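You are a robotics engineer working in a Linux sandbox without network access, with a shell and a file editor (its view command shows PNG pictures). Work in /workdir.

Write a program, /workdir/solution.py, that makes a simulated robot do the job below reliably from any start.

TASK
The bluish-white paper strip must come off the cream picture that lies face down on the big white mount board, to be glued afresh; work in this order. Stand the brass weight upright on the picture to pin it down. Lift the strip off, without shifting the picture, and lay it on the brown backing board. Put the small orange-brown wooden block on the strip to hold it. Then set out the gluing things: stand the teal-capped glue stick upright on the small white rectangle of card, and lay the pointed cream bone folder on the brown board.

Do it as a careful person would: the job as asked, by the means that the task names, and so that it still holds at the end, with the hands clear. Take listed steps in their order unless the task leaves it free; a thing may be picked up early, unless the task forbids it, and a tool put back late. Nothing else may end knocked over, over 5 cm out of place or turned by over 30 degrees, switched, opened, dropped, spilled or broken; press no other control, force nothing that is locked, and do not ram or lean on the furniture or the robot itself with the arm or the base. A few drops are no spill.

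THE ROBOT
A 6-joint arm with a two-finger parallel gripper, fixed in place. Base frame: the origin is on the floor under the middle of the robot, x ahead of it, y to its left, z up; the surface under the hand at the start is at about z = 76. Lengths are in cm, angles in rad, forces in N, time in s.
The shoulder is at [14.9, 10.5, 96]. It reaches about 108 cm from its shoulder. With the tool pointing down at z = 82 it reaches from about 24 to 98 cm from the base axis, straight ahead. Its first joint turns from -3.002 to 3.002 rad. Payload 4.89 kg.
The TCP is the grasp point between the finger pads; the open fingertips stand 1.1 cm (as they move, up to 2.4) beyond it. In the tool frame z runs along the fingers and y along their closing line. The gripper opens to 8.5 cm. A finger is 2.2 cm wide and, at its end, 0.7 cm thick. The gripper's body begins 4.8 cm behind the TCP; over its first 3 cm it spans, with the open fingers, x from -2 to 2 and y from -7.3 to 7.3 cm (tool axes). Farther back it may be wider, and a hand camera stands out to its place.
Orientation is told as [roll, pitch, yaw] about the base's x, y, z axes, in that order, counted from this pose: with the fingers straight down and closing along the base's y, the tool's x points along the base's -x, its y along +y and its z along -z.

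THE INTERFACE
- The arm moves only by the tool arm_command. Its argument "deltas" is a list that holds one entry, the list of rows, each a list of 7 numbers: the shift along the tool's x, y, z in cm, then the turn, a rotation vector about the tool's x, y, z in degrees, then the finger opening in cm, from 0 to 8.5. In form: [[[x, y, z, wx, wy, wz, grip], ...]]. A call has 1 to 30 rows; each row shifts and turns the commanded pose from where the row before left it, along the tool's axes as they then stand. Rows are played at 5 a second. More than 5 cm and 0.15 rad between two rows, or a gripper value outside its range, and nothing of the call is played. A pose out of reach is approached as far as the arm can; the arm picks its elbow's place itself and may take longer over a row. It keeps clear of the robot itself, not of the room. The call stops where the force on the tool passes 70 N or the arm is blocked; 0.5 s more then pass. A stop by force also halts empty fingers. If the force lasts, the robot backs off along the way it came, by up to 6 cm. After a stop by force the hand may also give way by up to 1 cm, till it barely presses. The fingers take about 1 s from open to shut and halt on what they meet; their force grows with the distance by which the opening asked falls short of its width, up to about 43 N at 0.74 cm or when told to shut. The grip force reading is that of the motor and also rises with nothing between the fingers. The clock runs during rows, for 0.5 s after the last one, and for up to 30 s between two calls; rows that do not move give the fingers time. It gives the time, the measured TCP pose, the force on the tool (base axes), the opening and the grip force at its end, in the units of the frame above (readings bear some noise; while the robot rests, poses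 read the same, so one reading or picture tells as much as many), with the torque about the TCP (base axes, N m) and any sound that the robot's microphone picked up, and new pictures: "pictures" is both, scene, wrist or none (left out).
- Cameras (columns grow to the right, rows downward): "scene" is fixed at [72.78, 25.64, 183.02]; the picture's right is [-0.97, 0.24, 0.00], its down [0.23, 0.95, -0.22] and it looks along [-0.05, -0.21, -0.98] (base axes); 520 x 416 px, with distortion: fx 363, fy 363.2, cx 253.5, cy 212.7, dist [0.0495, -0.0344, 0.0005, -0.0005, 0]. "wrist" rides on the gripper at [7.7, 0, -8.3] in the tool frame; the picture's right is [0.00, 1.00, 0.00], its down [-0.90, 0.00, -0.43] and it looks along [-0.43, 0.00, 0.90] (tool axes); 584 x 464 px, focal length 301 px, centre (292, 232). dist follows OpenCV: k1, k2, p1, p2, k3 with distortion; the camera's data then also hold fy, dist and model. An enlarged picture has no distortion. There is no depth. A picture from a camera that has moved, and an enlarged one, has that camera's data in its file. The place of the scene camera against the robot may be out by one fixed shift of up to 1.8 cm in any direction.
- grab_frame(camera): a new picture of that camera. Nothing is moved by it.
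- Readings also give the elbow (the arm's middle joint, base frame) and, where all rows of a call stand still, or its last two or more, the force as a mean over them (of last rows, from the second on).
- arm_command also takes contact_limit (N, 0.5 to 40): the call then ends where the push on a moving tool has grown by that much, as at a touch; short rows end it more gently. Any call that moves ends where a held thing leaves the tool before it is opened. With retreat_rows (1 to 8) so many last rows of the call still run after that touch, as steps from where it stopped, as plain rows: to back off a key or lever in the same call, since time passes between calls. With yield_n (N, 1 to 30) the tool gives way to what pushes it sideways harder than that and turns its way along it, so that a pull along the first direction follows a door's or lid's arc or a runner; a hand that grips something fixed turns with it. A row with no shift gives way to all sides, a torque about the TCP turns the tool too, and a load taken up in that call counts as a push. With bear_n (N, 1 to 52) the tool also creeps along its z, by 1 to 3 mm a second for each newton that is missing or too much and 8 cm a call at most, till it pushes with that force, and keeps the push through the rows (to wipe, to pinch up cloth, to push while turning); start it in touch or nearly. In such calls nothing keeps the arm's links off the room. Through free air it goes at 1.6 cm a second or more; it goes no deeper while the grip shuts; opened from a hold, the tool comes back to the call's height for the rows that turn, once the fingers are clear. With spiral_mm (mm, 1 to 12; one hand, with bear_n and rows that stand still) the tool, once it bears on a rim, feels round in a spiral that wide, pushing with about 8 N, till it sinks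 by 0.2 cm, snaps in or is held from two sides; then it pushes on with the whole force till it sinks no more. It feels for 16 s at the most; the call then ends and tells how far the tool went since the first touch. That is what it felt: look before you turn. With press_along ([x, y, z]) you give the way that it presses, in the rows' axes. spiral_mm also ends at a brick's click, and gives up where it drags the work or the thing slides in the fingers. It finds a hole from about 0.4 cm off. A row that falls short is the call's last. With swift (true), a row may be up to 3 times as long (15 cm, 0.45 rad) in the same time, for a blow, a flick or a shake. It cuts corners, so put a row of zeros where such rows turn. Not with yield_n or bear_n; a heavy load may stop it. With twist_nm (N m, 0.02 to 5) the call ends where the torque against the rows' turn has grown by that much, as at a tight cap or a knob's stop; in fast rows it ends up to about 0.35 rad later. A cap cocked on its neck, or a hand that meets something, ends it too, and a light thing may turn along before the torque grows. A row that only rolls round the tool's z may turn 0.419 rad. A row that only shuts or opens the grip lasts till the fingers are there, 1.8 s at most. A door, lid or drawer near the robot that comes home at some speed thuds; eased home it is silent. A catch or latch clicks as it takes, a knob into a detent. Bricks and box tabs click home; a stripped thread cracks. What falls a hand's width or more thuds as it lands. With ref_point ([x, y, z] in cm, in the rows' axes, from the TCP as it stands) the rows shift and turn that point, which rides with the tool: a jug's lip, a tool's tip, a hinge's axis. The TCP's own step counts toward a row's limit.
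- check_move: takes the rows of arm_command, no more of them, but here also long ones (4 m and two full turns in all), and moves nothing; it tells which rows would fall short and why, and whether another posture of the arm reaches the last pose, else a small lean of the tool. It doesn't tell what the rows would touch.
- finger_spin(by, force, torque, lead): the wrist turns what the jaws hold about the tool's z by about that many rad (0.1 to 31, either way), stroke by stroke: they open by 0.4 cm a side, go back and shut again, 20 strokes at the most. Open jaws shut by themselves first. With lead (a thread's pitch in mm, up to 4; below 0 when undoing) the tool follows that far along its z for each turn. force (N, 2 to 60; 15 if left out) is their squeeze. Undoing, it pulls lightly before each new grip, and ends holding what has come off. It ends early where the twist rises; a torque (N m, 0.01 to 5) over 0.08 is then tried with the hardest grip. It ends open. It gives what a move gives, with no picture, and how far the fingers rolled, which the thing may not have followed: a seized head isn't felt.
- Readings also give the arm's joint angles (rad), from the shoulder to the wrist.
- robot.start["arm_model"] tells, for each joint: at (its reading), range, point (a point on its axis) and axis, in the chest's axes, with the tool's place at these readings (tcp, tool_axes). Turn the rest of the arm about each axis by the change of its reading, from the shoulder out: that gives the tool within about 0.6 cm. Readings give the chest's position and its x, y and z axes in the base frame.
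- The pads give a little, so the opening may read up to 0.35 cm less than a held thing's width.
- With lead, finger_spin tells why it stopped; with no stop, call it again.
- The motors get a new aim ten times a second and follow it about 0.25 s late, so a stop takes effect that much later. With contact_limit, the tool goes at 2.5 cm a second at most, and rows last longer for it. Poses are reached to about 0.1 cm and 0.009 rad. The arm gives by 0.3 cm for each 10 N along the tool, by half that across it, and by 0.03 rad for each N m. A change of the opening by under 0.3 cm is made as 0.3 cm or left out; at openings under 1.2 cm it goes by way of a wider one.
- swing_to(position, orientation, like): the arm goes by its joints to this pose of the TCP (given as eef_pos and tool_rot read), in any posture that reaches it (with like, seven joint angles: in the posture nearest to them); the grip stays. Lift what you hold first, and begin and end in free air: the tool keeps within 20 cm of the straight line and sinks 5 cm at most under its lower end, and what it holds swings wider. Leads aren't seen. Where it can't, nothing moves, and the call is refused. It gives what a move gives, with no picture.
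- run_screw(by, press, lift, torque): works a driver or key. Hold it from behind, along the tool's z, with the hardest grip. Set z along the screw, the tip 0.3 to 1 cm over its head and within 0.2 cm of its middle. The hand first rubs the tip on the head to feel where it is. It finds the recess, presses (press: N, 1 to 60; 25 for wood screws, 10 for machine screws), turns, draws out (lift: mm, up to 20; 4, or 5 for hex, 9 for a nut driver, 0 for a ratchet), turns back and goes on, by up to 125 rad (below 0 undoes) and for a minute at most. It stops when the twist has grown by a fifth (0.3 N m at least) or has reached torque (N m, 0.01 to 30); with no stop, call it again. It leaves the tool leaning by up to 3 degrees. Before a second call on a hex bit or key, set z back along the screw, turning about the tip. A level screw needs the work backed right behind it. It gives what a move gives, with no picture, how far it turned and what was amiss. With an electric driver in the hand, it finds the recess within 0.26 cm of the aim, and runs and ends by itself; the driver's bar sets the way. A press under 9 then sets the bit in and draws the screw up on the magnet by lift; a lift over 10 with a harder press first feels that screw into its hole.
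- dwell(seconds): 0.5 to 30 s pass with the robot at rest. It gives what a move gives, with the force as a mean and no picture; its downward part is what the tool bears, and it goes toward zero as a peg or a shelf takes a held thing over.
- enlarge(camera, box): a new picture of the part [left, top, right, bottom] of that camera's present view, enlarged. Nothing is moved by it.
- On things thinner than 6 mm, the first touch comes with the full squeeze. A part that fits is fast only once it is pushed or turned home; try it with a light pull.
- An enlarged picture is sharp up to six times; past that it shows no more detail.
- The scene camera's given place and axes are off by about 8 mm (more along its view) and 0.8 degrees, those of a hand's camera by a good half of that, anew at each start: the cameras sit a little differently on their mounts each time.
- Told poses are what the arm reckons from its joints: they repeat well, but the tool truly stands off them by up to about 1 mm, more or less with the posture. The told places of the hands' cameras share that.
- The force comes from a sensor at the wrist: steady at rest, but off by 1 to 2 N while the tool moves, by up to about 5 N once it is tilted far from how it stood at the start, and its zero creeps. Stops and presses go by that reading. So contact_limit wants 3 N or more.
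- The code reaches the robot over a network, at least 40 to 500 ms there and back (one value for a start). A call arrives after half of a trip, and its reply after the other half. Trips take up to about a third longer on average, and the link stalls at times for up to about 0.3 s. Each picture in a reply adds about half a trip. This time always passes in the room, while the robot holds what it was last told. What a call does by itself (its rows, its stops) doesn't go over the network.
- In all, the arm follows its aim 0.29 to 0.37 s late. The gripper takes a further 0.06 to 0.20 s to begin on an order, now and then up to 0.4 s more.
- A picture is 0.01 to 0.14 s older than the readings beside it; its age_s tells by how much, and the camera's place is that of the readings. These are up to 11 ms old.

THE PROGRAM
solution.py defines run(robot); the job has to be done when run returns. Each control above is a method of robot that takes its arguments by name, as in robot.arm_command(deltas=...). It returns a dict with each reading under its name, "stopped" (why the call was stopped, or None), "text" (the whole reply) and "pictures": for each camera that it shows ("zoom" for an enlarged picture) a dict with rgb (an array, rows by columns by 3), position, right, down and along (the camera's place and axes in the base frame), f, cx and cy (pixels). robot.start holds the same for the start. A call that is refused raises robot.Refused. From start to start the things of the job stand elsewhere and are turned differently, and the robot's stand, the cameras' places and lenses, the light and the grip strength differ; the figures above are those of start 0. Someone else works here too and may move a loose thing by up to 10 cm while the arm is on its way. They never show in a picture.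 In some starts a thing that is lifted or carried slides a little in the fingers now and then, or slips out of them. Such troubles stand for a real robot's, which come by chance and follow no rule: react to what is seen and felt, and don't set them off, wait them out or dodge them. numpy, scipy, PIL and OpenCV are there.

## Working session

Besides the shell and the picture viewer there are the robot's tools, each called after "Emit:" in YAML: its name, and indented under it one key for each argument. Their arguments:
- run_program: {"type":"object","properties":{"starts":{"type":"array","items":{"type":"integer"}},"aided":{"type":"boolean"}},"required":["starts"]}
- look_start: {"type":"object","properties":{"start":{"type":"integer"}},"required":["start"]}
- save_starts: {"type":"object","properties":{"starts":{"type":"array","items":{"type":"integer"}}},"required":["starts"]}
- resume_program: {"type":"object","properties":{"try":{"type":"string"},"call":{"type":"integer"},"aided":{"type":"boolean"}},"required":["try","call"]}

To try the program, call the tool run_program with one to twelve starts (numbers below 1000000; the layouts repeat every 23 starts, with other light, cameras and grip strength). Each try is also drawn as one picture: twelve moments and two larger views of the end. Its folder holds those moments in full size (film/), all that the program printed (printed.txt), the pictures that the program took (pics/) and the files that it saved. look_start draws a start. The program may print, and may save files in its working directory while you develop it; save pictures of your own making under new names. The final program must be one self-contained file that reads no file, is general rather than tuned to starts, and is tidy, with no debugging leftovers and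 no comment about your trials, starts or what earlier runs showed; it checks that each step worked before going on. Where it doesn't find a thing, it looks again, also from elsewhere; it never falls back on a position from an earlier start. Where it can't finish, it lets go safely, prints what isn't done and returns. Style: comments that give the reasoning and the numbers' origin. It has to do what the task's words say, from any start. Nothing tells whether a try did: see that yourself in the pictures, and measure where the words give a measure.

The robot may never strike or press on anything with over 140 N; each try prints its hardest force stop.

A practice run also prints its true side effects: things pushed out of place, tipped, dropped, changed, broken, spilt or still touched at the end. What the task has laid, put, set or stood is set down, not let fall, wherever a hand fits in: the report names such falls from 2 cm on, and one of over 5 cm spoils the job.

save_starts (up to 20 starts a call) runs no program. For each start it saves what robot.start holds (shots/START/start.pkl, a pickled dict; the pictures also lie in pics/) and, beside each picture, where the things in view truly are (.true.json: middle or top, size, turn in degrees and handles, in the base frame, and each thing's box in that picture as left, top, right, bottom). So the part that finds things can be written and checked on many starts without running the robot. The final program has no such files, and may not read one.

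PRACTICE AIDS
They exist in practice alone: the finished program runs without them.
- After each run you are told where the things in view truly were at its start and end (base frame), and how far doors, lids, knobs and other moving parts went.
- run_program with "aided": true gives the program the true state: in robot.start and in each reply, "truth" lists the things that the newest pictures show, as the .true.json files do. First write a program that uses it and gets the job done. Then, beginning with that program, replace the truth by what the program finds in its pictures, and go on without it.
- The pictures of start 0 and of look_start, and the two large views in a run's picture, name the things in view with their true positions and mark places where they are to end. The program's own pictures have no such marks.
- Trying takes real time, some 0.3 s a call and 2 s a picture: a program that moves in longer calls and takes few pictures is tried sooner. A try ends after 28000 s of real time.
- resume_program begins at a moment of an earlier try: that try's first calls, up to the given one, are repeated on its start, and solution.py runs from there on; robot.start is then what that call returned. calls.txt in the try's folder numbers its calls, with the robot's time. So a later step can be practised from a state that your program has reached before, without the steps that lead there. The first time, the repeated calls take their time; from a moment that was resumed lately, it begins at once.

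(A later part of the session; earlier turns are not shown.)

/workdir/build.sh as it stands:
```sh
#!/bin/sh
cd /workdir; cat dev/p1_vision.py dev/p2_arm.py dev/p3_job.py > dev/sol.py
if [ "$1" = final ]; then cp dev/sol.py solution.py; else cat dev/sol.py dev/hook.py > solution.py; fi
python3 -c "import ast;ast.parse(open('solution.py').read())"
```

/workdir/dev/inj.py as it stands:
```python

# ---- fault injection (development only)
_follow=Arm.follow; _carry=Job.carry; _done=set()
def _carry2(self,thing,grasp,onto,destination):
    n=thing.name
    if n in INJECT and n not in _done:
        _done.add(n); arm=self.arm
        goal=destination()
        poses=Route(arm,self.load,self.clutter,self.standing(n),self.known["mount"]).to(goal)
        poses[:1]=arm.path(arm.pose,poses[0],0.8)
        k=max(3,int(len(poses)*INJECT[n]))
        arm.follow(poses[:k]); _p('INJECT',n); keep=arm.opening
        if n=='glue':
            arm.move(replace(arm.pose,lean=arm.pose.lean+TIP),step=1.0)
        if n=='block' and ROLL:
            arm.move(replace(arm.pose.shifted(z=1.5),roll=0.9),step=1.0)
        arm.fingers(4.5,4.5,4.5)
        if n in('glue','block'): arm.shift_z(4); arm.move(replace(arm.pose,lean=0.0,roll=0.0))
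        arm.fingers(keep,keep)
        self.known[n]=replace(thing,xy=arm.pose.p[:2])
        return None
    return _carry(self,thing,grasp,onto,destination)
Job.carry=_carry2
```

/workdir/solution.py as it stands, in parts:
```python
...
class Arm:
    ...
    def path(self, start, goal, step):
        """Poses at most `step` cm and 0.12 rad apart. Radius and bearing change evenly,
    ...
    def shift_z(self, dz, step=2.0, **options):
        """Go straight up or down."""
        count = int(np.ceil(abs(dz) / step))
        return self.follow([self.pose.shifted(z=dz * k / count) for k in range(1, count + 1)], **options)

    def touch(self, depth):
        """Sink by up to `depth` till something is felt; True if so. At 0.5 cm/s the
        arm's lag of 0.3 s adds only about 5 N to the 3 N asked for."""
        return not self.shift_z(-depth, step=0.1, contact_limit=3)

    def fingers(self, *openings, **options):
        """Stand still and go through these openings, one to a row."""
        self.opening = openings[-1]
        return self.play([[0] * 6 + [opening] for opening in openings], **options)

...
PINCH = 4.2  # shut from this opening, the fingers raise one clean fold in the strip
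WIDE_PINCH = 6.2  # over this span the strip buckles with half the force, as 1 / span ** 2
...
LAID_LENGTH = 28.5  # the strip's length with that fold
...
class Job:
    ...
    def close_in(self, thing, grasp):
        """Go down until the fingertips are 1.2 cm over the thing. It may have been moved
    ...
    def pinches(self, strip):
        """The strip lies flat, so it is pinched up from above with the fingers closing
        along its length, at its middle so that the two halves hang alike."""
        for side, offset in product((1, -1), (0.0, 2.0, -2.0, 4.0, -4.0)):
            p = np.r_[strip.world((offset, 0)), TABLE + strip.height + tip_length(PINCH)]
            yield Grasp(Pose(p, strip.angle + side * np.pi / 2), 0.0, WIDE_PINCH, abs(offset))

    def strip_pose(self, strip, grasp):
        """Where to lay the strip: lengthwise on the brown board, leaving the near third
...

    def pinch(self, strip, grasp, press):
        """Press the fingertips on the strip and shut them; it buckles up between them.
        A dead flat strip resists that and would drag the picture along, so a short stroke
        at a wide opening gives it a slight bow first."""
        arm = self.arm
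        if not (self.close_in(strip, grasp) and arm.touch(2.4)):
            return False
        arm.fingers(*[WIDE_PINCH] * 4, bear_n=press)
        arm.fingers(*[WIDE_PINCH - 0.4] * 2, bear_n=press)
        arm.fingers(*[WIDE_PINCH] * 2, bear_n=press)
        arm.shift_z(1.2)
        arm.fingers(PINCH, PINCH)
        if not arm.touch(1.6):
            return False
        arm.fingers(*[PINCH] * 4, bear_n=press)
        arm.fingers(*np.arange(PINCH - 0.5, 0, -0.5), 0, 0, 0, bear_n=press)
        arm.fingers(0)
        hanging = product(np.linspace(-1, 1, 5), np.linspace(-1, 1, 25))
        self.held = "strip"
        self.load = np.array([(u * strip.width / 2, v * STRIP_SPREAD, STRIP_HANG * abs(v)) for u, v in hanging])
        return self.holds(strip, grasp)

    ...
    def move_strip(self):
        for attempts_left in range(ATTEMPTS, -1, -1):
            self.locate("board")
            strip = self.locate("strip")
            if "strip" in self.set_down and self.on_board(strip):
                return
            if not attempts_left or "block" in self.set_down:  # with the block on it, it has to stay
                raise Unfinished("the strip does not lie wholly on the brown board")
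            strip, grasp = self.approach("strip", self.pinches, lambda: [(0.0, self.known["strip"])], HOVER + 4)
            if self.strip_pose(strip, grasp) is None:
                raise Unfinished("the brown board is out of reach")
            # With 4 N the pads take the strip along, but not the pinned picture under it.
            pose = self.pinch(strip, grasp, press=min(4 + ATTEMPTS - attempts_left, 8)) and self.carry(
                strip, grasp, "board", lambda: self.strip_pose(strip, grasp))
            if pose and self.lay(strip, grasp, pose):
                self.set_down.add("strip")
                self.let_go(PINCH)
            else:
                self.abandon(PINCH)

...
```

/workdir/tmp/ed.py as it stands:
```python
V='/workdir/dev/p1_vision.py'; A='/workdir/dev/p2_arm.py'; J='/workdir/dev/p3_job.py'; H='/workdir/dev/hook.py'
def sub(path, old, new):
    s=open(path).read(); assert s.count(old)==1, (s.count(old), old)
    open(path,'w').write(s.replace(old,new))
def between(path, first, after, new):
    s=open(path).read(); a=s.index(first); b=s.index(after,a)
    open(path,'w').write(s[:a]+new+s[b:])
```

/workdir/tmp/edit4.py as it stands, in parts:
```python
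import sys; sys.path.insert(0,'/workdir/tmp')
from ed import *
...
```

```bash
cd /workdir && for s in 1 4 20 15; do echo == $s; awk '/^INJECT glue/{f=1} /^lay_folder/{if(f) exit} f' runs/042_start$s/log.txt | grep -v '^   #' | grep 'glue\|grasp\|INJ\|route' | cut -c1-150 | uniq | head -14; done; echo; awk '/^INJECT strip/{f=1} f' runs/042_start22/log.txt | grep 'T strip\|^[a-zA-Z]\|T pine' | cut -c1-110 | head -50
```

```text
== 1
INJECT glue
      T glue stick [60.7, -18.2, 82.9] 42.0 tilt 28
      T glue stick [56.7, -16.8, 77.3] 70.0 tilt 90
  view 39 card True card(55.1,-32.2) e0.08|folder(59.7,-40.9) e0.05|glue(56.9,-16.8)LYING e0.18
  grasp [55.08, -16.17, 78.74] yaw 2.83 lean -0.80 cost 5.24 room 1.7
  view 40 glue True card(55.0,-32.1) e0.23|glue(56.7,-16.8)LYING e0.03
  grasp [54.7, -16.0, 78.58] yaw 2.78 lean -0.95 cost 6.14 room 0.5
  view 41 glue True card(55.1,-32.0) e0.27|glue(56.8,-16.8)LYING e0.08
  view 42 gone? glue False 
  view 43 gone? glue False 
  route 30 h 2 2 2 2 2 2 2 2 2 2 2 2 2 2 2 2 2 2 2 2 2 2 2 2 2 2 2 2 2 2
      T glue stick [56.7, -16.7, 78.5] 69.0 tilt 90
      T glue stick [56.8, -17.0, 79.5] 73.0 tilt 87
      T glue stick [56.8, -17.6, 79.9] 82.0 tilt 81
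== 4
INJECT glue
      T glue stick [75.6, -31.0, 83.0] -64.0 tilt 29
      T glue stick [71.4, -29.7, 77.3] -109.0 tilt 90
  view 37 glue True folder(73.6,-19.9) e0.20|glue(71.2,-29.7)LYING e0.17
  grasp [67.6, -28.33, 78.74] yaw 2.78 lean -0.80 cost 5.24 room 1.7
  view 38 glue True folder(73.6,-19.9) e0.21|glue(71.2,-29.7)LYING e0.17
  view 39 gone? glue False 
  view 40 gone? glue False 
  route 34 h 2 2 2 2 2 2 2 2 2 2 2 2 2 2 2 2 2 2 2 2 2 2 2 2 2 2 2 2 2 2 2 2 2 2
      T glue stick [71.5, -29.7, 78.5] -109.0 tilt 90
      T glue stick [72.0, -28.9, 79.5] -100.0 tilt 87
      T glue stick [73.4, -27.2, 79.8] -81.0 tilt 82
      T glue stick [74.3, -25.7, 80.3] -62.0 tilt 76
      T glue stick [75.1, -24.2, 80.6] -44.0 tilt 71
== 20
INJECT glue
      T glue stick [60.0, -14.0, 81.4] -8.0 tilt 27
      T glue stick [55.8, -13.4, 77.3] -98.0 tilt 90
  view 37 glue True glue(52.3,-12.8) e3.56
  grasp [52.29, -12.78, 84.38] yaw 6.02 lean 0.00 cost 4.84 room 3.3
  view 38 glue True glue(55.7,-13.4)LYING e0.10
  grasp [54.11, -13.19, 78.86] yaw 3.04 lean -0.65 cost 6.14 room 0.8
  view 39 glue True folder(69.9,-25.0) e0.15|glue(55.7,-13.4)LYING e0.14
  view 40 gone? glue False 
  view 41 gone? glue False 
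  route 28 h 2 4 3 3 2 2 2 2 2 2 2 2 2 2 2 2 2 2 2 2 2 2 2 2 2 2 2 2
      T glue stick [55.8, -13.4, 78.6] -97.0 tilt 90
      T glue stick [55.9, -14.0, 81.1] -20.0 tilt 87
      T glue stick [55.8, -15.4, 80.9] 3.0 tilt 80
== 15
INJECT glue
      T glue stick [56.6, 67.7, 82.8] -119.0 tilt 29
      T glue stick [54.0, 64.4, 77.3] -37.0 tilt 90
  view 37 glue True folder(34.0,65.6) e0.12|glue(54.0,64.6)LYING e0.16
  no grasp
  view 38 glue True glue(53.9,61.1) e3.31|mount(38.3,47.7) e0.11
  grasp [53.9, 61.09, 84.38] yaw 0.79 lean 0.00 cost 4.84 room 3.2
  view 39 glue True folder(34.0,65.6) e0.13|glue(54.1,64.6)LYING e0.24|mount(38.3,47.7) e0.16
  no grasp
  view 40 glue True glue(53.9,61.1) e3.28|mount(38.3,47.7) e0.12
  grasp [53.92, 61.12, 84.38] yaw 0.79 lean 0.00 cost 4.84 room 3.3
  view 41 glue True folder(34.0,65.7) e0.14|glue(54.1,64.6)LYING e0.25|mount(38.3,47.7) e0.16
  no grasp
  view 42 glue True glue(53.9,61.1) e3.30|mount(38.3,47.7) e0.13

INJECT strip
      T strip [53.8, -37.5, 76.3] [[50.3, -24.1, 76.1], [57.4, -51.0, 76.0]] top 78.0 1.0
abandon 
let_go 
pinch  
      T strip [53.8, -37.7, 76.3] [[50.3, -24.4, 76.1], [57.4, -50.9, 76.0]] top 78.2 0.99
      T strip [53.8, -37.5, 76.3] [[50.3, -24.1, 76.1], [57.4, -50.9, 76.0]] top 77.9 1.0
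      T strip [54.4, -37.5, 77.0] [[50.3, -26.4, 78.2], [60.7, -47.3, 77.6]] top 79.4 0.85
carry   board 
      T strip [51.3, -62.3, 86.6] [[48.3, -51.2, 86.5], [56.2, -72.3, 83.2]] top 91.1 0.77
      T strip [48.7, -69.7, 86.6] [[46.0, -58.4, 86.5], [53.2, -79.7, 83.3]] top 91.2 0.76
lay   
      T strip [48.7, -70.1, 76.9] [[45.9, -58.5, 76.4], [53.9, -80.5, 76.3]] top 80.3 0.86
      T strip [48.7, -69.9, 77.7] [[45.9, -58.6, 77.8], [53.9, -79.8, 80.1]] top 81.1 0.83
      T strip [48.6, -69.9, 76.8] [[45.8, -56.5, 77.3], [53.0, -82.6, 77.1]] top 79.0 0.98
let_go 
      T strip [48.6, -69.9, 76.9] [[45.8, -56.5, 77.3], [52.9, -82.6, 77.7]] top 79.0 0.98
      T strip [48.8, -70.5, 77.0] [[47.4, -58.1, 78.4], [53.1, -82.0, 76.4]] top 79.5 0.89
put_block
pick  
      T pine offcut [68.7, -36.9, 78.3] 5.0 tilt 0
INJECT block
      T pine offcut [68.7, -35.4, 80.5] 5.0 tilt 52
      T pine offcut [68.6, -34.9, 76.7] 5.0 tilt 0
abandon 
let_go 
pick  
carry   strip 
      T pine offcut [49.2, -63.1, 78.4] -93.0 tilt 0
      T strip [48.8, -70.5, 76.9] [[47.2, -58.0, 77.8], [53.1, -81.9, 76.4]] top 79.5 0.89
      T pine offcut [49.2, -63.1, 78.0] -93.0 tilt 0
      T strip [48.8, -70.4, 76.8] [[47.1, -58.0, 76.6], [53.3, -81.8, 76.5]] top 79.6 0.91
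      T pine offcut [49.2, -63.1, 77.2] -93.0 tilt 0
let_go 
      T pine offcut [49.2, -63.1, 77.0] -93.0 tilt 0
pick  
      T strip [48.9, -70.3, 76.8] [[47.0, -58.0, 76.4], [53.6, -81.5, 76.7]] top 79.8 0.9
carry   strip 
      T strip [49.7, -80.1, 77.0] [[46.7, -68.1, 78.5], [55.6, -90.7, 76.2]] top 79.5 0.87
      T pine offcut [49.5, -76.5, 79.8] -75.0 tilt 0
      T pine offcut [49.5, -76.4, 79.8] -75.0 tilt 1
      T strip [49.7, -80.6, 77.0] [[46.7, -68.5, 78.4], [55.7, -91.1, 76.2]] top 79.5 0.87
      T pine offcut [49.5, -76.5, 78.2] -75.0 tilt 0
      T strip [49.7, -81.0, 76.8] [[46.3, -68.9, 76.9], [55.6, -91.6, 76.2]] top 79.5 0.9
      T pine offcut [49.5, -76.6, 77.3] -75.0 tilt 0
let_go 
      T strip [49.7, -81.0, 76.7] [[46.2, -68.9, 76.4], [55.7, -91.6, 76.1]] top 79.5 0.9
      T pine offcut [49.5, -76.5, 77.1] -74.0 tilt 1
pick  
carry   strip 
```

View /workdir/runs/042_start22/film.png

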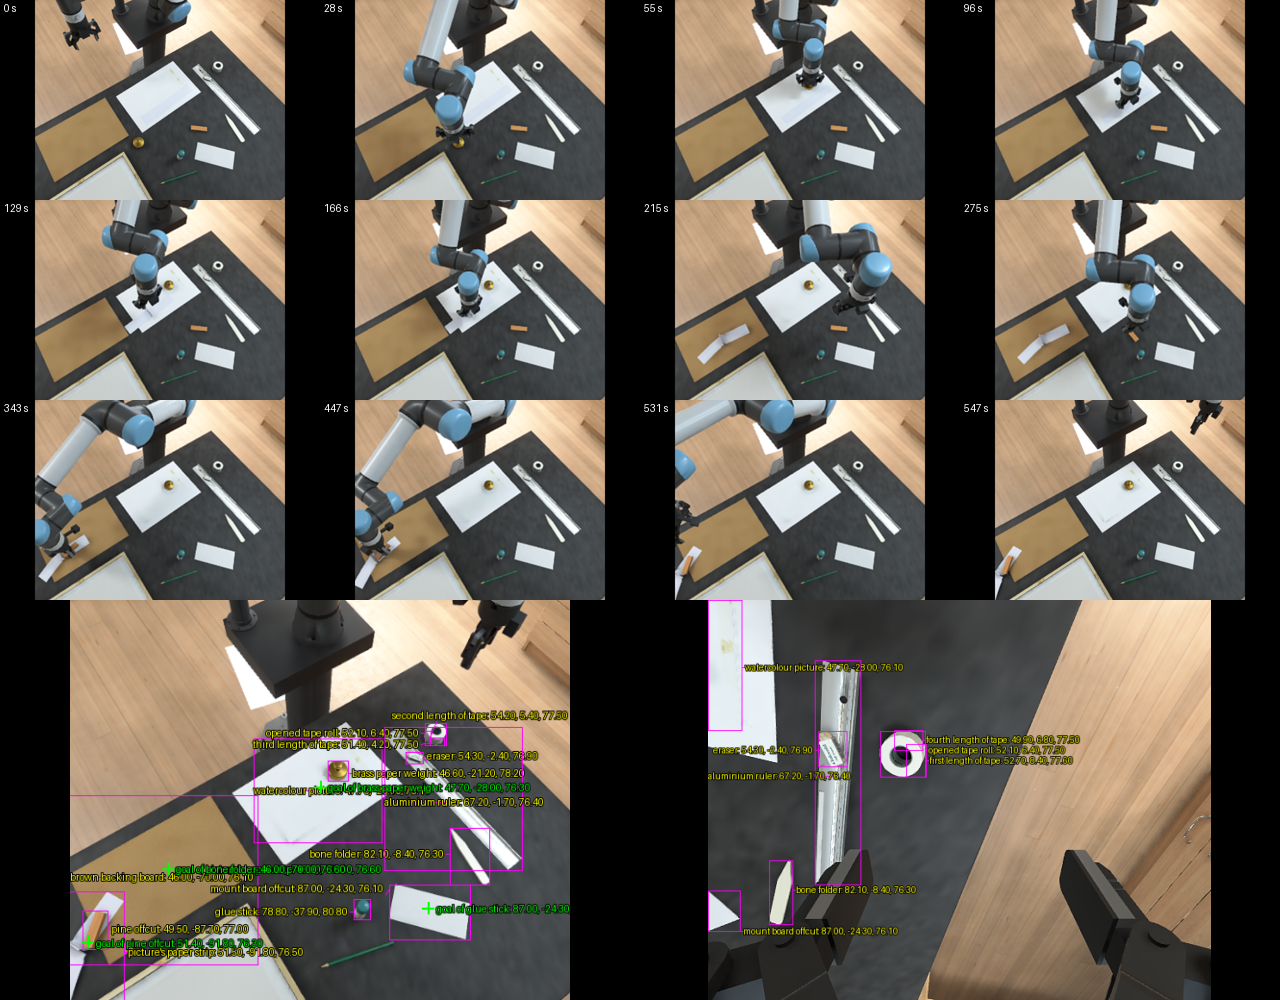

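```bash
cd /workdir && cat > tmp/edit5.py <<'EOF'
import sys; sys.path.insert(0,'/workdir/tmp')
from ed import *
between(J,'    def pinch(self, strip, grasp, press):','        hanging = product(','''    def pinch(self, strip, grasp, press):
        """Press the fingertips on the strip and shut them; it buckles up between them.
        A dead flat strip resists that and would drag the picture along, so a short stroke
        at a wide opening gives it a slight bow first. One that has its fold is taken by it."""
        arm = self.arm
        if not (self.close_in(strip, grasp) and arm.touch(2.4)):
            return False
        arm.fingers(*[WIDE_PINCH] * 4, bear_n=press)
        if strip.length != LAID_LENGTH:
            arm.fingers(*[WIDE_PINCH - 0.4] * 2, bear_n=press)
            arm.fingers(*[WIDE_PINCH] * 2, bear_n=press)
            arm.shift_z(1.2)
            arm.fingers(PINCH, PINCH)
            if not arm.touch(1.6):
                return False
            arm.fingers(*[PINCH] * 4, bear_n=press)
        arm.fingers(*np.arange(arm.opening - 0.5, 0, -0.5), 0, 0, 0, bear_n=press)
        arm.fingers(0)
''')
sub(J,'''                strip, grasp, "board", lambda: self.strip_pose(strip, grasp))''','''                replace(strip, length=LAID_LENGTH), grasp, "board", lambda: self.strip_pose(strip, grasp))''')
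EOF
python3 tmp/edit5.py && ./build.sh && (cat dev/inj.py; echo "INJECT={'strip':0.55}; TIP=0.5; ROLL=True") >> solution.py; grep -n 'T strip\|^[a-zA-Z]\|view' runs/042_start6/log.txt | sed -n '/INJECT/,$p' | cut -c1-130 | head -30
```

```text
67:INJECT strip
68:      T strip [54.7, -35.6, 76.3] [[61.9, -23.7, 76.1], [47.5, -47.5, 76.0]] top 78.0 1.0
71:abandon 
73:let_go 
76:  view 13 board True board(25.5,-53.8) e0.06
78:  view 14 strip True block(49.6,-51.2) e0.16|mount(56.5,-25.3) e0.27|strip(54.1,-36.4) e1.02|weight(60.6,-20.0) e0.41
81:  view 15 strip True mount(56.5,-25.3) e0.28|strip(54.1,-36.4) e1.02|weight(60.6,-20.2) e0.58
82:pinch  
86:  view 16 gone? strip False [0.67, 0.45]
89:      T strip [54.8, -35.7, 76.3] [[61.9, -23.9, 76.1], [47.6, -47.5, 76.1]] top 78.2 0.99
96:      T strip [55.8, -36.6, 76.7] [[61.1, -25.3, 76.1], [55.5, -48.0, 78.1]] top 78.3 0.89
99:abandon 
102:let_go 
103:      T strip [55.7, -36.6, 76.7] [[61.4, -25.4, 76.1], [54.6, -48.1, 78.1]] top 78.3 0.89
105:      T strip [54.9, -37.5, 76.5] [[62.5, -27.2, 76.3], [51.0, -48.8, 76.7]] top 78.7 0.91
110:  view 17 board True board(25.5,-53.7) e0.05
112:  view 18 strip False block(49.7,-51.2) e0.14|mount(56.5,-25.3) e0.28|weight(60.7,-20.1) e0.46
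114:  view 19 strip False block(49.8,-51.1) e0.10|mount(56.5,-25.4) e0.27
116:  view 20 strip False mount(56.5,-25.3) e0.26
119:  view 21 strip True mount(56.4,-25.2) e0.22|strip(60.3,-31.5) e8.08|weight(60.6,-19.8) e0.24
122:  view 22 strip True mount(56.4,-25.2) e0.23|strip(60.4,-31.5) e8.11|weight(60.7,-19.8) e0.28
123:pinch  
127:  view 23 gone? strip False [0.41, 0.44]
133:      T strip [54.9, -37.5, 76.5] [[62.5, -27.3, 76.4], [51.0, -48.9, 76.5]] top 78.8 0.9
138:      T strip [55.9, -37.1, 76.6] [[61.0, -28.4, 76.3], [51.8, -48.2, 76.7]] top 78.8 0.79
141:carry   board 
143:      T strip [38.3, -44.0, 83.0] [[38.5, -37.6, 87.2], [44.3, -51.0, 77.9]] top 89.8 0.54
145:      T strip [27.6, -56.9, 82.6] [[27.1, -52.1, 87.2], [35.6, -59.7, 76.9]] top 89.7 0.51
147:  view 24 board True board(25.5,-53.7) e0.02
148:lay   
```

Emit:
run_program:
  starts: [4,6,15,22]
  aided: true

```text
start 4: the program ran to its end; ended at 338 s after 174 calls; force stops 0; side effects: none; picture: runs/043_start4/film.png
truly, at the start (base frame, cm): brass paper weight middle [52.2, -45.1, 78.2], turned -81.0 degrees; watercolour picture middle [52.5, -22.9, 76.1], its own corners [[43.7, -9.1, 76.2], [44.8, -37.4, 76.2], [61.2, -36.8, 76.2], [60.1, -8.5, 76.2]], 100% lying open; picture's paper strip middle [59.3, -22.5, 76.2], its own corners [[55.8, -7.9, 76.3], [58.1, -37.5, 76.3], [62.8, -37.1, 76.2], [60.5, -7.5, 76.2]], 100% lying open; brown backing board middle [48.0, -71.8, 76.1], turned -106.0 degrees; pine offcut middle [77.2, -33.3, 76.7], turned 55.0 degrees; glue stick middle [67.5, -35.8, 80.8], turned -69.0 degrees; mount board offcut middle [88.7, -11.4, 76.1], turned -68.0 degrees; bone folder middle [73.8, -20.0, 76.3], turned 85.0 degrees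; white mount board middle [52.6, -23.2, 76.1], turned -88.0 degrees; eraser middle [59.3, 2.6, 76.9], turned -147.0 degrees; third length of tape middle [56.4, 9.2, 77.5], its own corners [[54.9, 10.1, 76.1], [58.0, 9.0, 76.1], [58.1, 9.1, 79.0], [55.0, 10.0, 79.0]], 18% lying open; fourth length of tape middle [54.9, 11.8, 77.5], its own corners [[55.6, 13.4, 76.1], [54.9, 10.2, 76.1], [55.0, 10.1, 79.0], [55.7, 13.4, 79.0]], 19% lying open; opened tape roll middle [57.1, 11.4, 77.5], turned -90.0 degrees; aluminium ruler middle [72.2, 3.3, 76.4], turned -88.0 degrees
truly, at the end (base frame, cm): brass paper weight middle [52.2, -17.2, 78.2], turned -51.0 degrees; watercolour picture middle [52.8, -23.9, 76.1], its own corners [[44.3, -9.9, 76.2], [44.9, -38.2, 76.2], [61.2, -37.8, 76.2], [60.7, -9.5, 76.2]], 100% lying open; picture's paper strip middle [49.9, -72.5, 76.8], its own corners [[51.4, -59.6, 76.4], [44.0, -84.0, 76.4], [48.5, -85.4, 76.3], [55.8, -60.9, 76.3]], 95% lying open; brown backing board middle [48.0, -71.8, 76.1], turned -106.0 degrees; pine offcut middle [51.8, -66.1, 77.0], turned -107.0 degrees; glue stick middle [88.7, -11.4, 81.0], turned -39.0 degrees; mount board offcut middle [88.7, -11.4, 76.1], turned -68.0 degrees; bone folder middle [42.2, -69.9, 76.6], turned 73.0 degrees; aluminium ruler middle [72.2, 3.3, 76.4], turned -88.0 degrees; green pencil middle [90.5, -38.5, 76.4], turned -106.0 degrees; eraser middle [59.3, 2.6, 76.9], turned -147.0 degrees
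truly, parts that move: left turn button turns from 0 (shut) to 90 (open) degrees: 0 at the start, 0 to 0 on the way, 0 at the end; near turn button turns from 0 (shut) to 90 (open) degrees: 0 at the start, 0 to 0 on the way, 0 at the end; right turn button turns from 0 (shut) to 90 (open) degrees: 0 at the start, 0 to 0 on the way, 0 at the end; far turn button turns from 0 (shut) to 90 (open) degrees: 0 at the start, 0 to 0 on the way, 0 at the end
{'weight': 'PC', 'h': [1.6, 1.6, 1.6, 4.3, 1.6, 1.6], 'strip': 'PPCL', 'block': 'PC', 'glue': 'PC', 'folder': 'PC', 'pic': 1.17} ['v18 strip e1.3', 'v24 strip e1.4', 'v45 strip e1.4', 'v50 strip e1.3']

start 6: the program ran to its end; ended at 361 s after 172 calls; force stops 0; side effects: picture was pushed out of place; picture: runs/043_start6/film.png
truly, at the start (base frame, cm): brass paper weight middle [65.2, -49.8, 78.2], turned -180.0 degrees; watercolour picture middle [56.2, -25.0, 76.1], its own corners [[59.8, -9.1, 76.2], [40.6, -29.9, 76.2], [52.6, -41.0, 76.2], [71.9, -20.2, 76.2]], 100% lying open; picture's paper strip middle [61.4, -29.6, 76.2], its own corners [[69.3, -16.8, 76.3], [50.0, -39.3, 76.3], [53.5, -42.3, 76.2], [72.8, -19.8, 76.2]], 100% lying open; brown backing board middle [25.5, -53.7, 76.1], turned -135.0 degrees; pine offcut middle [49.8, -51.2, 76.7], turned -140.0 degrees; glue stick middle [57.6, -62.6, 80.8], turned 16.0 degrees; mount board offcut middle [78.3, -45.2, 76.1], turned 46.0 degrees; bone folder middle [84.5, -32.2, 76.3], turned -11.0 degrees; white mount board middle [56.2, -25.3, 76.1], turned -133.0 degrees; eraser middle [79.1, -11.8, 76.9], turned 168.0 degrees; third length of tape middle [81.8, -5.1, 77.5], its own corners [[81.4, -3.4, 76.1],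 [82.8, -6.4, 76.1], [82.9, -6.4, 79.0], [81.3, -3.5, 79.0]], 18% lying open; fourth length of tape middle [82.6, -2.2, 77.5], its own corners [[84.1, -1.6, 76.1], [81.4, -3.3, 76.1], [81.3, -3.4, 79.0], [84.2, -1.6, 79.0]], 19% lying open; opened tape roll middle [83.8, -4.0, 77.5], turned -135.0 degrees; second length of tape middle [84.6, -6.2, 77.5], its own corners [[82.8, -6.4, 76.1], [86.1, -5.1, 76.1], [85.9, -5.4, 79.0], [83.0, -6.4, 79.0]], 19% lying open; aluminium ruler middle [88.8, -20.4, 76.4], turned -133.0 degrees
truly, at the end (base frame, cm): brass paper weight middle [32.9, -47.2, 78.5], turned 176.0 degrees; watercolour picture middle [26.8, -48.9, 77.3], its own corners [[38.9, -38.8, 76.4], [12.3, -45.1, 76.0], [20.5, -58.5, 77.8], [40.9, -55.1, 76.5]], 88% lying open; picture's paper strip middle [26.7, -57.5, 78.7], its own corners [[34.9, -50.3, 79.9], [20.4, -63.1, 82.3], [21.3, -65.4, 78.4], [36.7, -53.9, 77.6]], 58% lying open; brown backing board middle [25.5, -53.7, 76.1], turned -135.0 degrees; pine offcut middle [49.8, -51.2, 76.7], turned -141.0 degrees; glue stick middle [57.6, -62.6, 80.8], turned 16.0 degrees; mount board offcut middle [78.3, -45.2, 76.1], turned 46.0 degrees; bone folder middle [84.5, -32.2, 76.3], turned -11.0 degrees; white mount board middle [56.0, -25.5, 76.1], turned -133.0 degrees; eraser middle [79.1, -11.8, 76.9], turned 168.0 degrees; third length of tape middle [81.8, -5.1, 77.5], its own corners [[81.4, -3.4, 76.1], [82.8, -6.4, 76.1], [82.9, -6.4, 79.0], [81.3, -3.5, 79.0]], 18% lying open; second length of tape middle [84.6, -6.2, 77.5], its own corners [[82.8, -6.4, 76.1], [86.1, -5.1, 76.1], [85.9, -5.4, 79.0], [83.0, -6.4, 79.0]], 19% lying open; fourth length of tape middle [82.6, -2.2, 77.5], its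 own corners [[84.1, -1.6, 76.1], [81.4, -3.3, 76.1], [81.3, -3.4, 79.0], [84.2, -1.6, 79.0]], 19% lying open; opened tape roll middle [83.8, -4.0, 77.5], turned -135.0 degrees; aluminium ruler middle [88.8, -20.4, 76.4], turned -133.0 degrees
truly, parts that move: left turn button turns from 0 (shut) to 90 (open) degrees: 0 at the start, 0 to 0 on the way, 0 at the end; near turn button turns from 0 (shut) to 90 (open) degrees: 0 at the start, 0 to 0 on the way, 0 at the end; far turn button turns from 0 (shut) to 90 (open) degrees: 0 at the start, 0 to 0 on the way, 0 at the end; right turn button turns from 0 (shut) to 90 (open) degrees: 0 at the start, 0 to 0 on the way, 0 at the end
Stopped: the board is nowhere to be seen. Not done: lay the strip on the brown board; put the block on the strip; stand the glue stick on the card; lay the bone folder on the brown board
{'weight': 'PC', 'h': [1.6, 2.3, 2.2], 'strip': 'PpppPCL', 'pic': 46.68} ['v18 strip e1.9', 'v19 strip e1.9', 'v24 gone strip', 'v26 no strip', 'v27 no strip', 'v28 no strip', 'v29 strip e2.6', 'v30 no strip', 'v31 no strip', 'v32 no strip', 'v33 strip e2.7', 'v34 strip e2.0', 'v36 no board', 'v37 no board', 'v38 no board', 'v39 no board', 'v40 no board', 'v41 no board', 'v42 no board', 'v43 no board', 'v44 no board']

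start 15: the program ran to its end; ended at 337 s after 180 calls; force stops 0; side effects: none; picture: runs/043_start15/film.png
truly, at the start (base frame, cm): brass paper weight middle [48.3, 76.2, 78.2], turned 62.0 degrees; watercolour picture middle [37.9, 47.5, 76.1], its own corners [[24.1, 38.7, 76.2], [52.4, 39.8, 76.2], [51.8, 56.2, 76.2], [23.5, 55.1, 76.2]], 100% lying open; picture's paper strip middle [37.5, 54.3, 76.2], its own corners [[22.9, 50.8, 76.3], [52.5, 53.1, 76.3], [52.1, 57.8, 76.2], [22.5, 55.5, 76.2]], 100% lying open; brown backing board middle [80.0, 44.0, 76.1], turned 2.0 degrees; pine offcut middle [47.6, 67.5, 76.7], turned 113.0 degrees; glue stick middle [63.4, 58.2, 80.8], turned -129.0 degrees; mount board offcut middle [30.9, 81.7, 76.1], turned -19.0 degrees; bone folder middle [34.1, 65.6, 76.3], turned -153.0 degrees; first length of tape middle [1.6, 52.7, 77.6], its own corners [[2.7, 54.5, 76.1], [1.6, 50.6, 76.4], [1.6, 50.5, 79.0], [3.0, 54.5, 79.0]], 18% lying open; fourth length of tape middle [3.2, 49.9, 77.5], its own corners [[1.6, 50.6, 76.1], [4.8, 49.9, 76.1], [4.9, 50.0, 79.0], [1.6, 50.7, 79.0]], 19% lying open; opened tape roll middle [3.6, 52.1, 77.5], turned 0.0 degrees; third length of tape middle [5.8, 51.4, 77.5], its own corners [[4.9, 49.9, 76.1], [6.0, 53.0, 76.1], [5.9, 53.1, 79.0], [5.0, 50.0, 79.0]], 18% lying open; eraser middle [12.4, 54.3, 76.9], turned -57.0 degrees; aluminium ruler middle [11.7, 67.2, 76.4], turned 2.0 degrees
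truly, at the end (base frame, cm): brass paper weight middle [31.3, 46.6, 78.2], turned 65.0 degrees; watercolour picture middle [37.9, 47.5, 76.1], its own corners [[24.1, 38.7, 76.2], [52.4, 39.8, 76.2], [51.7, 56.2, 76.2], [23.5, 55.1, 76.2]], 100% lying open; picture's paper strip middle [86.6, 35.4, 76.8], its own corners [[77.8, 43.5, 76.4], [92.2, 24.8, 75.6], [95.7, 27.8, 75.7], [81.7, 46.2, 76.3]], 87% lying open; brown backing board middle [80.0, 44.0, 76.1], turned 2.0 degrees; pine offcut middle [82.9, 41.7, 77.0], turned -41.0 degrees; glue stick middle [31.0, 81.6, 81.0], turned -102.0 degrees; mount board offcut middle [30.9, 81.7, 76.1], turned -19.0 degrees; bone folder middle [80.0, 37.1, 76.6], turned -177.0 degrees; white mount board middle [38.2, 47.6, 76.1], turned 2.0 degrees; eraser middle [12.4, 54.3, 76.9], turned -57.0 degrees; aluminium ruler middle [11.7, 67.2, 76.4], turned 2.0 degrees
truly, parts that move: left turn button turns from 0 (shut) to 90 (open) degrees: 0 at the start, 0 to 0 on the way, 0 at the end; far turn button turns from 0 (shut) to 90 (open) degrees: 0 at the start, 0 to 0 on the way, 0 at the end; near turn button turns from 0 (shut) to 90 (open) degrees: 0 at the start, 0 to 0 on the way, 0 at the end
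Stopped: the strip does not lie wholly on the brown board. Not done: lay the strip on the brown board
{'weight': 'PC', 'h': [2.3, 1.6, 1.6, 1.6, 1.6, 2.7], 'strip': 'PPCL', 'block': 'PC', 'glue': 'PC', 'folder': 'PC', 'pic': 0.1} ['v24 strip e2.7', 'v46 strip e2.7', 'v52 no folder', 'v53 no folder']

start 22: the program ran to its end; ended at 411 s after 180 calls; force stops 0; side effects: none; picture: runs/043_start22/film.png
truly, at the start (base frame, cm): brass paper weight middle [63.4, -49.9, 78.2], turned -15.0 degrees; watercolour picture middle [47.5, -27.9, 76.1], its own corners [[38.7, -14.1, 76.2], [39.8, -42.4, 76.2], [56.2, -41.8, 76.2], [55.1, -13.5, 76.2]], 100% lying open; picture's paper strip middle [54.3, -27.5, 76.2], its own corners [[50.8, -12.9, 76.3], [53.1, -42.5, 76.3], [57.8, -42.1, 76.2], [55.5, -12.5, 76.2]], 100% lying open; brown backing board middle [46.0, -70.0, 76.1], turned -90.0 degrees; pine offcut middle [73.3, -22.7, 76.7], turned 50.0 degrees; glue stick middle [78.8, -37.9, 80.8], turned -106.0 degrees; mount board offcut middle [87.0, -24.3, 76.1], turned -49.0 degrees; bone folder middle [82.1, -8.4, 76.3], turned 172.0 degrees; white mount board middle [47.6, -28.2, 76.1], turned -88.0 degrees
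truly, at the end (base frame, cm): brass paper weight middle [46.6, -21.2, 78.2], turned -15.0 degrees; watercolour picture middle [47.5, -27.9, 76.1], its own corners [[38.7, -14.2, 76.2], [39.9, -42.4, 76.2], [56.3, -41.7, 76.2], [55.1, -13.4, 76.2]], 100% lying open; picture's paper strip middle [47.9, -70.0, 76.8], its own corners [[45.6, -57.2, 76.4], [45.9, -82.7, 76.4], [50.5, -82.6, 76.3], [50.2, -57.3, 76.3]], 93% lying open; brown backing board middle [46.0, -70.0, 76.1], turned -90.0 degrees; pine offcut middle [48.0, -62.9, 77.0], turned -89.0 degrees; glue stick middle [86.9, -24.3, 81.0], turned -106.0 degrees; mount board offcut middle [87.0, -24.3, 76.1], turned -49.0 degrees; bone folder middle [38.6, -69.9, 76.6], turned 90.0 degrees; green pencil middle [85.5, -43.5, 76.4], turned -106.0 degrees; aluminium ruler middle [67.2, -1.7, 76.4], turned -88.0 degrees; left turn button middle [75.3, -58.1, 79.2], turned to 0.0 degrees (shut 0.0, open 90.0)
truly, parts that move: left turn button turns from 0 (shut) to 90 (open) degrees: 0 at the start, 0 to 0 on the way, 0 at the end; near turn button turns from 0 (shut) to 90 (open) degrees: 0 at the start, 0 to 0 on the way, 0 at the end; far turn button turns from 0 (shut) to 90 (open) degrees: 0 at the start, 0 to 0 on the way, 0 at the end; right turn button turns from 0 (shut) to 90 (open) degrees: 0 at the start, 0 to 0 on the way, 0 at the end
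{'weight': 'PC', 'h': [1.8, 1.6, 1.6, 1.6, 1.6, 2.3, 2.3], 'strip': 'PPCL', 'block': 'PC', 'glue': 'PC', 'folder': 'PcPC', 'pic': 0.14} ['v18 strip e1.3', 'v24 strip e1.4', 'v39 strip e1.4', '#149 stopped in row 30: the held thing left the to', 'v43 strip e1.4', 'v48 strip e1.4']
```

```bash
cd /workdir && grep -v 'T strip\|picture moved' runs/043_start6/log.txt | sed -n '/INJECT/,$p' | grep 'gf [1-9][0-9]\|^[a-zA-Z]\|view' | cut -c1-150 | head -48; cat > tmp/edit6.py <<'EOF'
import sys; sys.path.insert(0,'/workdir/tmp')
from ed import *
sub(J,'''        along its length, at its middle so that the two halves hang alike."""
''','''        along its length, at its middle so that the two halves hang alike."""
        opening = PINCH if strip.length == LAID_LENGTH else WIDE_PINCH
''')
sub(J,'''0.0, WIDE_PINCH, abs(offset))''','''0.0, opening, abs(offset))''')
between(J,'    def pinch(self, strip, grasp, press):','        hanging = product(','''    def pinch(self, strip, grasp, press):
        """Press the fingertips on the strip and shut them; it buckles up between them.
        A strip that is still dead flat resists that and would drag the picture along, so
        a short stroke at a wide opening gives it a slight bow first."""
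        arm = self.arm
        if not (self.close_in(strip, grasp) and arm.touch(2.4)):
            return False
        if grasp.opening == WIDE_PINCH:
            for opening, rows in ((WIDE_PINCH, 4), (WIDE_PINCH - 0.4, 2), (WIDE_PINCH, 2)):
                arm.fingers(*[opening] * rows, bear_n=press)
            arm.shift_z(1.2)
            arm.fingers(PINCH, PINCH)
            if not arm.touch(1.6):
                return False
        arm.fingers(*[PINCH] * 4, bear_n=press)
        arm.fingers(*np.arange(PINCH - 0.5, 0, -0.5), 0, 0, 0, bear_n=press)
        arm.fingers(0)
''')
EOF
python3 tmp/edit6.py && ./build.sh && (cat dev/inj.py; echo "INJECT={'strip':0.55}; TIP=0.5; ROLL=True") >> solution.py
```

```text
(no output)
```

Emit:
run_program:
  starts: [4,6,15,22]
  aided: true

```text
start 4: the program ran to its end; ended at 339 s after 174 calls; force stops 0; side effects: none; picture: runs/044_start4/film.png
truly, at the start (base frame, cm): brass paper weight middle [52.2, -45.1, 78.2], turned -81.0 degrees; watercolour picture middle [52.5, -22.9, 76.1], its own corners [[43.7, -9.1, 76.2], [44.8, -37.4, 76.2], [61.2, -36.8, 76.2], [60.1, -8.5, 76.2]], 100% lying open; picture's paper strip middle [59.3, -22.5, 76.2], its own corners [[55.8, -7.9, 76.3], [58.1, -37.5, 76.3], [62.8, -37.1, 76.2], [60.5, -7.5, 76.2]], 100% lying open; brown backing board middle [48.0, -71.8, 76.1], turned -106.0 degrees; pine offcut middle [77.2, -33.3, 76.7], turned 55.0 degrees; glue stick middle [67.5, -35.8, 80.8], turned -69.0 degrees; mount board offcut middle [88.7, -11.4, 76.1], turned -68.0 degrees; bone folder middle [73.8, -20.0, 76.3], turned 85.0 degrees; white mount board middle [52.6, -23.2, 76.1], turned -88.0 degrees; eraser middle [59.3, 2.6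, 76.9], turned -147.0 degrees; third length of tape middle [56.4, 9.2, 77.5], its own corners [[54.9, 10.1, 76.1], [58.0, 9.0, 76.1], [58.1, 9.1, 79.0], [55.0, 10.0, 79.0]], 18% lying open; fourth length of tape middle [54.9, 11.8, 77.5], its own corners [[55.6, 13.4, 76.1], [54.9, 10.2, 76.1], [55.0, 10.1, 79.0], [55.7, 13.4, 79.0]], 19% lying open; opened tape roll middle [57.1, 11.4, 77.5], turned -90.0 degrees; aluminium ruler middle [72.2, 3.3, 76.4], turned -88.0 degrees
truly, at the end (base frame, cm): brass paper weight middle [51.8, -16.2, 78.2], turned -51.0 degrees; watercolour picture middle [52.5, -22.9, 76.1], its own corners [[43.7, -9.1, 76.2], [44.8, -37.4, 76.2], [61.2, -36.8, 76.2], [60.1, -8.5, 76.2]], 100% lying open; picture's paper strip middle [49.7, -72.9, 76.7], its own corners [[51.1, -59.8, 76.4], [43.5, -84.4, 76.4], [47.9, -85.9, 76.3], [55.6, -61.1, 76.3]], 95% lying open; brown backing board middle [48.0, -71.8, 76.1], turned -106.0 degrees; pine offcut middle [51.8, -66.0, 77.0], turned -107.0 degrees; glue stick middle [88.7, -11.4, 81.0], turned -40.0 degrees; mount board offcut middle [88.7, -11.4, 76.1], turned -68.0 degrees; bone folder middle [42.2, -69.9, 76.6], turned 73.0 degrees; aluminium ruler middle [72.2, 3.3, 76.4], turned -88.0 degrees; green pencil middle [90.5, -38.5, 76.4], turned -106.0 degrees; eraser middle [59.3, 2.6, 76.9], turned -147.0 degrees
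truly, parts that move: left turn button turns from 0 (shut) to 90 (open) degrees: 0 at the start, 0 to 0 on the way, 0 at the end; near turn button turns from 0 (shut) to 90 (open) degrees: 0 at the start, 0 to 0 on the way, 0 at the end; far turn button turns from 0 (shut) to 90 (open) degrees: 0 at the start, 0 to 0 on the way, 0 at the end; right turn button turns from 0 (shut) to 90 (open) degrees: 0 at the start, 0 to 0 on the way, 0 at the end
{'weight': 'PC', 'h': [1.6, 1.6, 1.6, 4.3, 1.6, 1.6], 'strip': 'PPCL', 'block': 'PC', 'glue': 'PC', 'folder': 'PC', 'pic': 0.0} ['v18 strip e1.2']

start 6: the program ran to its end; ended at 316 s after 169 calls; force stops 0; side effects: none; picture: runs/044_start6/film.png
truly, at the start (base frame, cm): brass paper weight middle [65.2, -49.8, 78.2], turned -180.0 degrees; watercolour picture middle [56.2, -25.0, 76.1], its own corners [[59.8, -9.1, 76.2], [40.6, -29.9, 76.2], [52.6, -41.0, 76.2], [71.9, -20.2, 76.2]], 100% lying open; picture's paper strip middle [61.4, -29.6, 76.2], its own corners [[69.3, -16.8, 76.3], [50.0, -39.3, 76.3], [53.5, -42.3, 76.2], [72.8, -19.8, 76.2]], 100% lying open; brown backing board middle [25.5, -53.7, 76.1], turned -135.0 degrees; pine offcut middle [49.8, -51.2, 76.7], turned -140.0 degrees; glue stick middle [57.6, -62.6, 80.8], turned 16.0 degrees; mount board offcut middle [78.3, -45.2, 76.1], turned 46.0 degrees; bone folder middle [84.5, -32.2, 76.3], turned -11.0 degrees; white mount board middle [56.2, -25.3, 76.1], turned -133.0 degrees; eraser middle [79.1, -11.8, 76.9], turned 168.0 degrees; third length of tape middle [81.8, -5.1, 77.5], its own corners [[81.4, -3.4, 76.1], [82.8, -6.4, 76.1], [82.9, -6.4, 79.0], [81.3, -3.5, 79.0]], 18% lying open; fourth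 length of tape middle [82.6, -2.2, 77.5], its own corners [[84.1, -1.6, 76.1], [81.4, -3.3, 76.1], [81.3, -3.4, 79.0], [84.2, -1.6, 79.0]], 19% lying open; opened tape roll middle [83.8, -4.0, 77.5], turned -135.0 degrees; second length of tape middle [84.6, -6.2, 77.5], its own corners [[82.8, -6.4, 76.1], [86.1, -5.1, 76.1], [85.9, -5.4, 79.0], [83.0, -6.4, 79.0]], 19% lying open; aluminium ruler middle [88.8, -20.4, 76.4], turned -133.0 degrees
truly, at the end (base frame, cm): watercolour picture middle [56.2, -25.0, 76.1], its own corners [[59.8, -9.1, 76.2], [40.6, -29.9, 76.2], [52.6, -41.0, 76.2], [71.9, -20.2, 76.2]], 100% lying open; picture's paper strip middle [25.9, -56.0, 76.8], its own corners [[32.9, -45.8, 76.4], [15.2, -62.2, 76.6], [18.2, -65.7, 77.3], [36.2, -49.1, 76.3]], 90% lying open; brown backing board middle [25.5, -53.7, 76.1], turned -135.0 degrees; pine offcut middle [32.1, -50.3, 77.0], turned 43.0 degrees; glue stick middle [78.4, -45.2, 81.0], turned 46.0 degrees; mount board offcut middle [78.3, -45.2, 76.1], turned 46.0 degrees; bone folder middle [20.5, -48.4, 76.6], turned -135.0 degrees; green pencil middle [72.1, -62.9, 76.4], turned -151.0 degrees; aluminium ruler middle [88.8, -20.4, 76.4], turned -133.0 degrees; left turn button middle [54.6, -66.0, 79.2], turned to 0.0 degrees (shut 0.0, open 90.0); white mount board middle [56.2, -25.3, 76.1], turned -133.0 degrees; eraser middle [79.1, -11.8, 76.9], turned 168.0 degrees
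truly, parts that move: left turn button turns from 0 (shut) to 90 (open) degrees: 0 at the start, 0 to 0 on the way, 0 at the end; near turn button turns from 0 (shut) to 90 (open) degrees: 0 at the start, 0 to 0 on the way, 0 at the end; far turn button turns from 0 (shut) to 90 (open) degrees: 0 at the start, 0 to 0 on the way, 0 at the end
{'weight': 'PC', 'h': [1.6, 1.6, 1.6, 2.7, 1.6, 2.7], 'strip': 'PPCL', 'block': 'PC', 'glue': 'PC', 'folder': 'PC', 'pic': 0.0} ['v18 strip e1.7', 'v24 strip e1.7', 'v43 strip e1.7', 'v48 strip e1.7']

start 15: the program ran to its end; ended at 380 s after 205 calls; force stops 0; side effects: none; picture: runs/044_start15/film.png
truly, at the start (base frame, cm): brass paper weight middle [48.3, 76.2, 78.2], turned 62.0 degrees; watercolour picture middle [37.9, 47.5, 76.1], its own corners [[24.1, 38.7, 76.2], [52.4, 39.8, 76.2], [51.8, 56.2, 76.2], [23.5, 55.1, 76.2]], 100% lying open; picture's paper strip middle [37.5, 54.3, 76.2], its own corners [[22.9, 50.8, 76.3], [52.5, 53.1, 76.3], [52.1, 57.8, 76.2], [22.5, 55.5, 76.2]], 100% lying open; brown backing board middle [80.0, 44.0, 76.1], turned 2.0 degrees; pine offcut middle [47.6, 67.5, 76.7], turned 113.0 degrees; glue stick middle [63.4, 58.2, 80.8], turned -129.0 degrees; mount board offcut middle [30.9, 81.7, 76.1], turned -19.0 degrees; bone folder middle [34.1, 65.6, 76.3], turned -153.0 degrees; first length of tape middle [1.6, 52.7, 77.6], its own corners [[2.7, 54.5, 76.1], [1.6, 50.6, 76.4], [1.6, 50.5, 79.0], [3.0, 54.5, 79.0]], 18% lying open; fourth length of tape middle [3.2, 49.9, 77.5], its own corners [[1.6, 50.6, 76.1], [4.8, 49.9, 76.1], [4.9, 50.0, 79.0], [1.6, 50.7, 79.0]], 19% lying open; opened tape roll middle [3.6, 52.1, 77.5], turned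 0.0 degrees; third length of tape middle [5.8, 51.4, 77.5], its own corners [[4.9, 49.9, 76.1], [6.0, 53.0, 76.1], [5.9, 53.1, 79.0], [5.0, 50.0, 79.0]], 18% lying open; eraser middle [12.4, 54.3, 76.9], turned -57.0 degrees; aluminium ruler middle [11.7, 67.2, 76.4], turned 2.0 degrees
truly, at the end (base frame, cm): brass paper weight middle [31.3, 46.7, 78.2], turned 63.0 degrees; watercolour picture middle [37.9, 47.5, 76.1], its own corners [[24.1, 38.8, 76.2], [52.4, 39.8, 76.2], [51.7, 56.2, 76.7], [23.5, 55.1, 76.2]], 100% lying open; picture's paper strip middle [83.1, 35.3, 76.4], its own corners [[77.9, 47.1, 76.3], [81.9, 22.7, 74.8], [86.5, 22.8, 74.6], [82.3, 48.4, 76.3]], 93% lying open; brown backing board middle [80.0, 44.0, 76.1], turned 2.0 degrees; pine offcut middle [81.3, 42.1, 77.0], turned -56.0 degrees; glue stick middle [31.0, 81.7, 81.0], turned -98.0 degrees; mount board offcut middle [30.9, 81.7, 76.1], turned -19.0 degrees; bone folder middle [80.0, 37.2, 76.7], turned -178.0 degrees
truly, parts that move: left turn button turns from 0 (shut) to 90 (open) degrees: 0 at the start, 0 to 0 on the way, 0 at the end; far turn button turns from 0 (shut) to 90 (open) degrees: 0 at the start, 0 to 0 on the way, 0 at the end; near turn button turns from 0 (shut) to 90 (open) degrees: 0 at the start, 0 to 0 on the way, 0 at the end
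Stopped: the strip does not lie wholly on the brown board. Not done: lay the strip on the brown board
{'weight': 'PcPC', 'h': [2.3, 2.3, 1.6, 1.6, 1.6, 1.6, 2.7], 'strip': 'PPCL', 'block': 'PC', 'glue': 'PC', 'folder': 'PC', 'pic': 0.1} ['#20 stopped in row 6: the held thing left the too', 'v23 strip e1.8', 'v29 strip e2.0', 'v51 strip e1.9', 'v58 no strip', 'v59 strip e1.5', 'v60 no strip', 'v61 no strip']

start 22: the program ran to its end; ended at 277 s after 111 calls; force stops 0; side effects: strip on the floor; picture: runs/044_start22/film.png
truly, at the start (base frame, cm): brass paper weight middle [63.4, -49.9, 78.2], turned -15.0 degrees; watercolour picture middle [47.5, -27.9, 76.1], its own corners [[38.7, -14.1, 76.2], [39.8, -42.4, 76.2], [56.2, -41.8, 76.2], [55.1, -13.5, 76.2]], 100% lying open; picture's paper strip middle [54.3, -27.5, 76.2], its own corners [[50.8, -12.9, 76.3], [53.1, -42.5, 76.3], [57.8, -42.1, 76.2], [55.5, -12.5, 76.2]], 100% lying open; brown backing board middle [46.0, -70.0, 76.1], turned -90.0 degrees; pine offcut middle [73.3, -22.7, 76.7], turned 50.0 degrees; glue stick middle [78.8, -37.9, 80.8], turned -106.0 degrees; mount board offcut middle [87.0, -24.3, 76.1], turned -49.0 degrees; bone folder middle [82.1, -8.4, 76.3], turned 172.0 degrees; white mount board middle [47.6, -28.2, 76.1], turned -88.0 degrees
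truly, at the end (base frame, cm): brass paper weight middle [46.6, -21.2, 78.2], turned -21.0 degrees; watercolour picture middle [47.5, -28.0, 76.1], its own corners [[38.7, -14.1, 76.2], [39.8, -42.4, 76.2], [56.2, -41.8, 76.2], [55.1, -13.5, 76.2]], 100% lying open; brown backing board middle [46.0, -70.0, 76.1], turned -90.0 degrees; pine offcut middle [46.8, -59.4, 77.3], turned -126.0 degrees; glue stick middle [78.8, -37.9, 80.8], turned -106.0 degrees; mount board offcut middle [87.0, -24.3, 76.1], turned -49.0 degrees; bone folder middle [82.1, -8.4, 76.3], turned 172.0 degrees; first length of tape middle [52.7, 8.4, 77.6], its own corners [[54.5, 7.3, 76.1], [50.6, 8.4, 76.4], [50.5, 8.4, 79.0], [54.5, 7.0, 79.0]], 18% lying open; fourth length of tape middle [49.9, 6.8, 77.5], its own corners [[50.6, 8.4, 76.1], [49.9, 5.2, 76.1], [50.0, 5.1, 79.0], [50.7, 8.4, 79.0]], 19% lying open; opened tape roll middle [52.1, 6.4, 77.5], turned -90.0 degrees; third length of tape middle [51.4, 4.2, 77.5], its own corners [[49.9, 5.1, 76.1], [53.0, 4.0, 76.1], [53.1, 4.1, 79.0], [50.0, 5.0, 79.0]], 18% lying open; second length of tape middle [54.2, 5.4, 77.5], its own corners [[53.1, 4.0, 76.1], [54.5, 7.3, 76.1], [54.5, 6.9, 79.0], [53.2, 4.1, 79.0]], 19% lying open; eraser middle [54.3, -2.4, 76.9], turned -147.0 degrees; aluminium ruler middle [67.2, -1.7, 76.4], turned -88.0 degrees
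truly, parts that move: left turn button turns from 0 (shut) to 90 (open) degrees: 0 at the start, 0 to 0 on the way, 0 at the end; near turn button turns from 0 (shut) to 90 (open) degrees: 0 at the start, 0 to 0 on the way, 0 at the end; far turn button turns from 0 (shut) to 90 (open) degrees: 0 at the start, 0 to 0 on the way, 0 at the end
Stopped: the strip is nowhere to be seen. Not done: put the block on the strip; stand the glue stick on the card; lay the bone folder on the brown board
{'weight': 'PC', 'h': [1.8, 1.6, 1.6, 1.6], 'strip': 'PPCL', 'block': 'PC', 'pic': 0.0} ['v18 strip e1.1', 'v24 no strip', 'v25 block e1.2', 'v25 no strip', 'v26 no strip']
```

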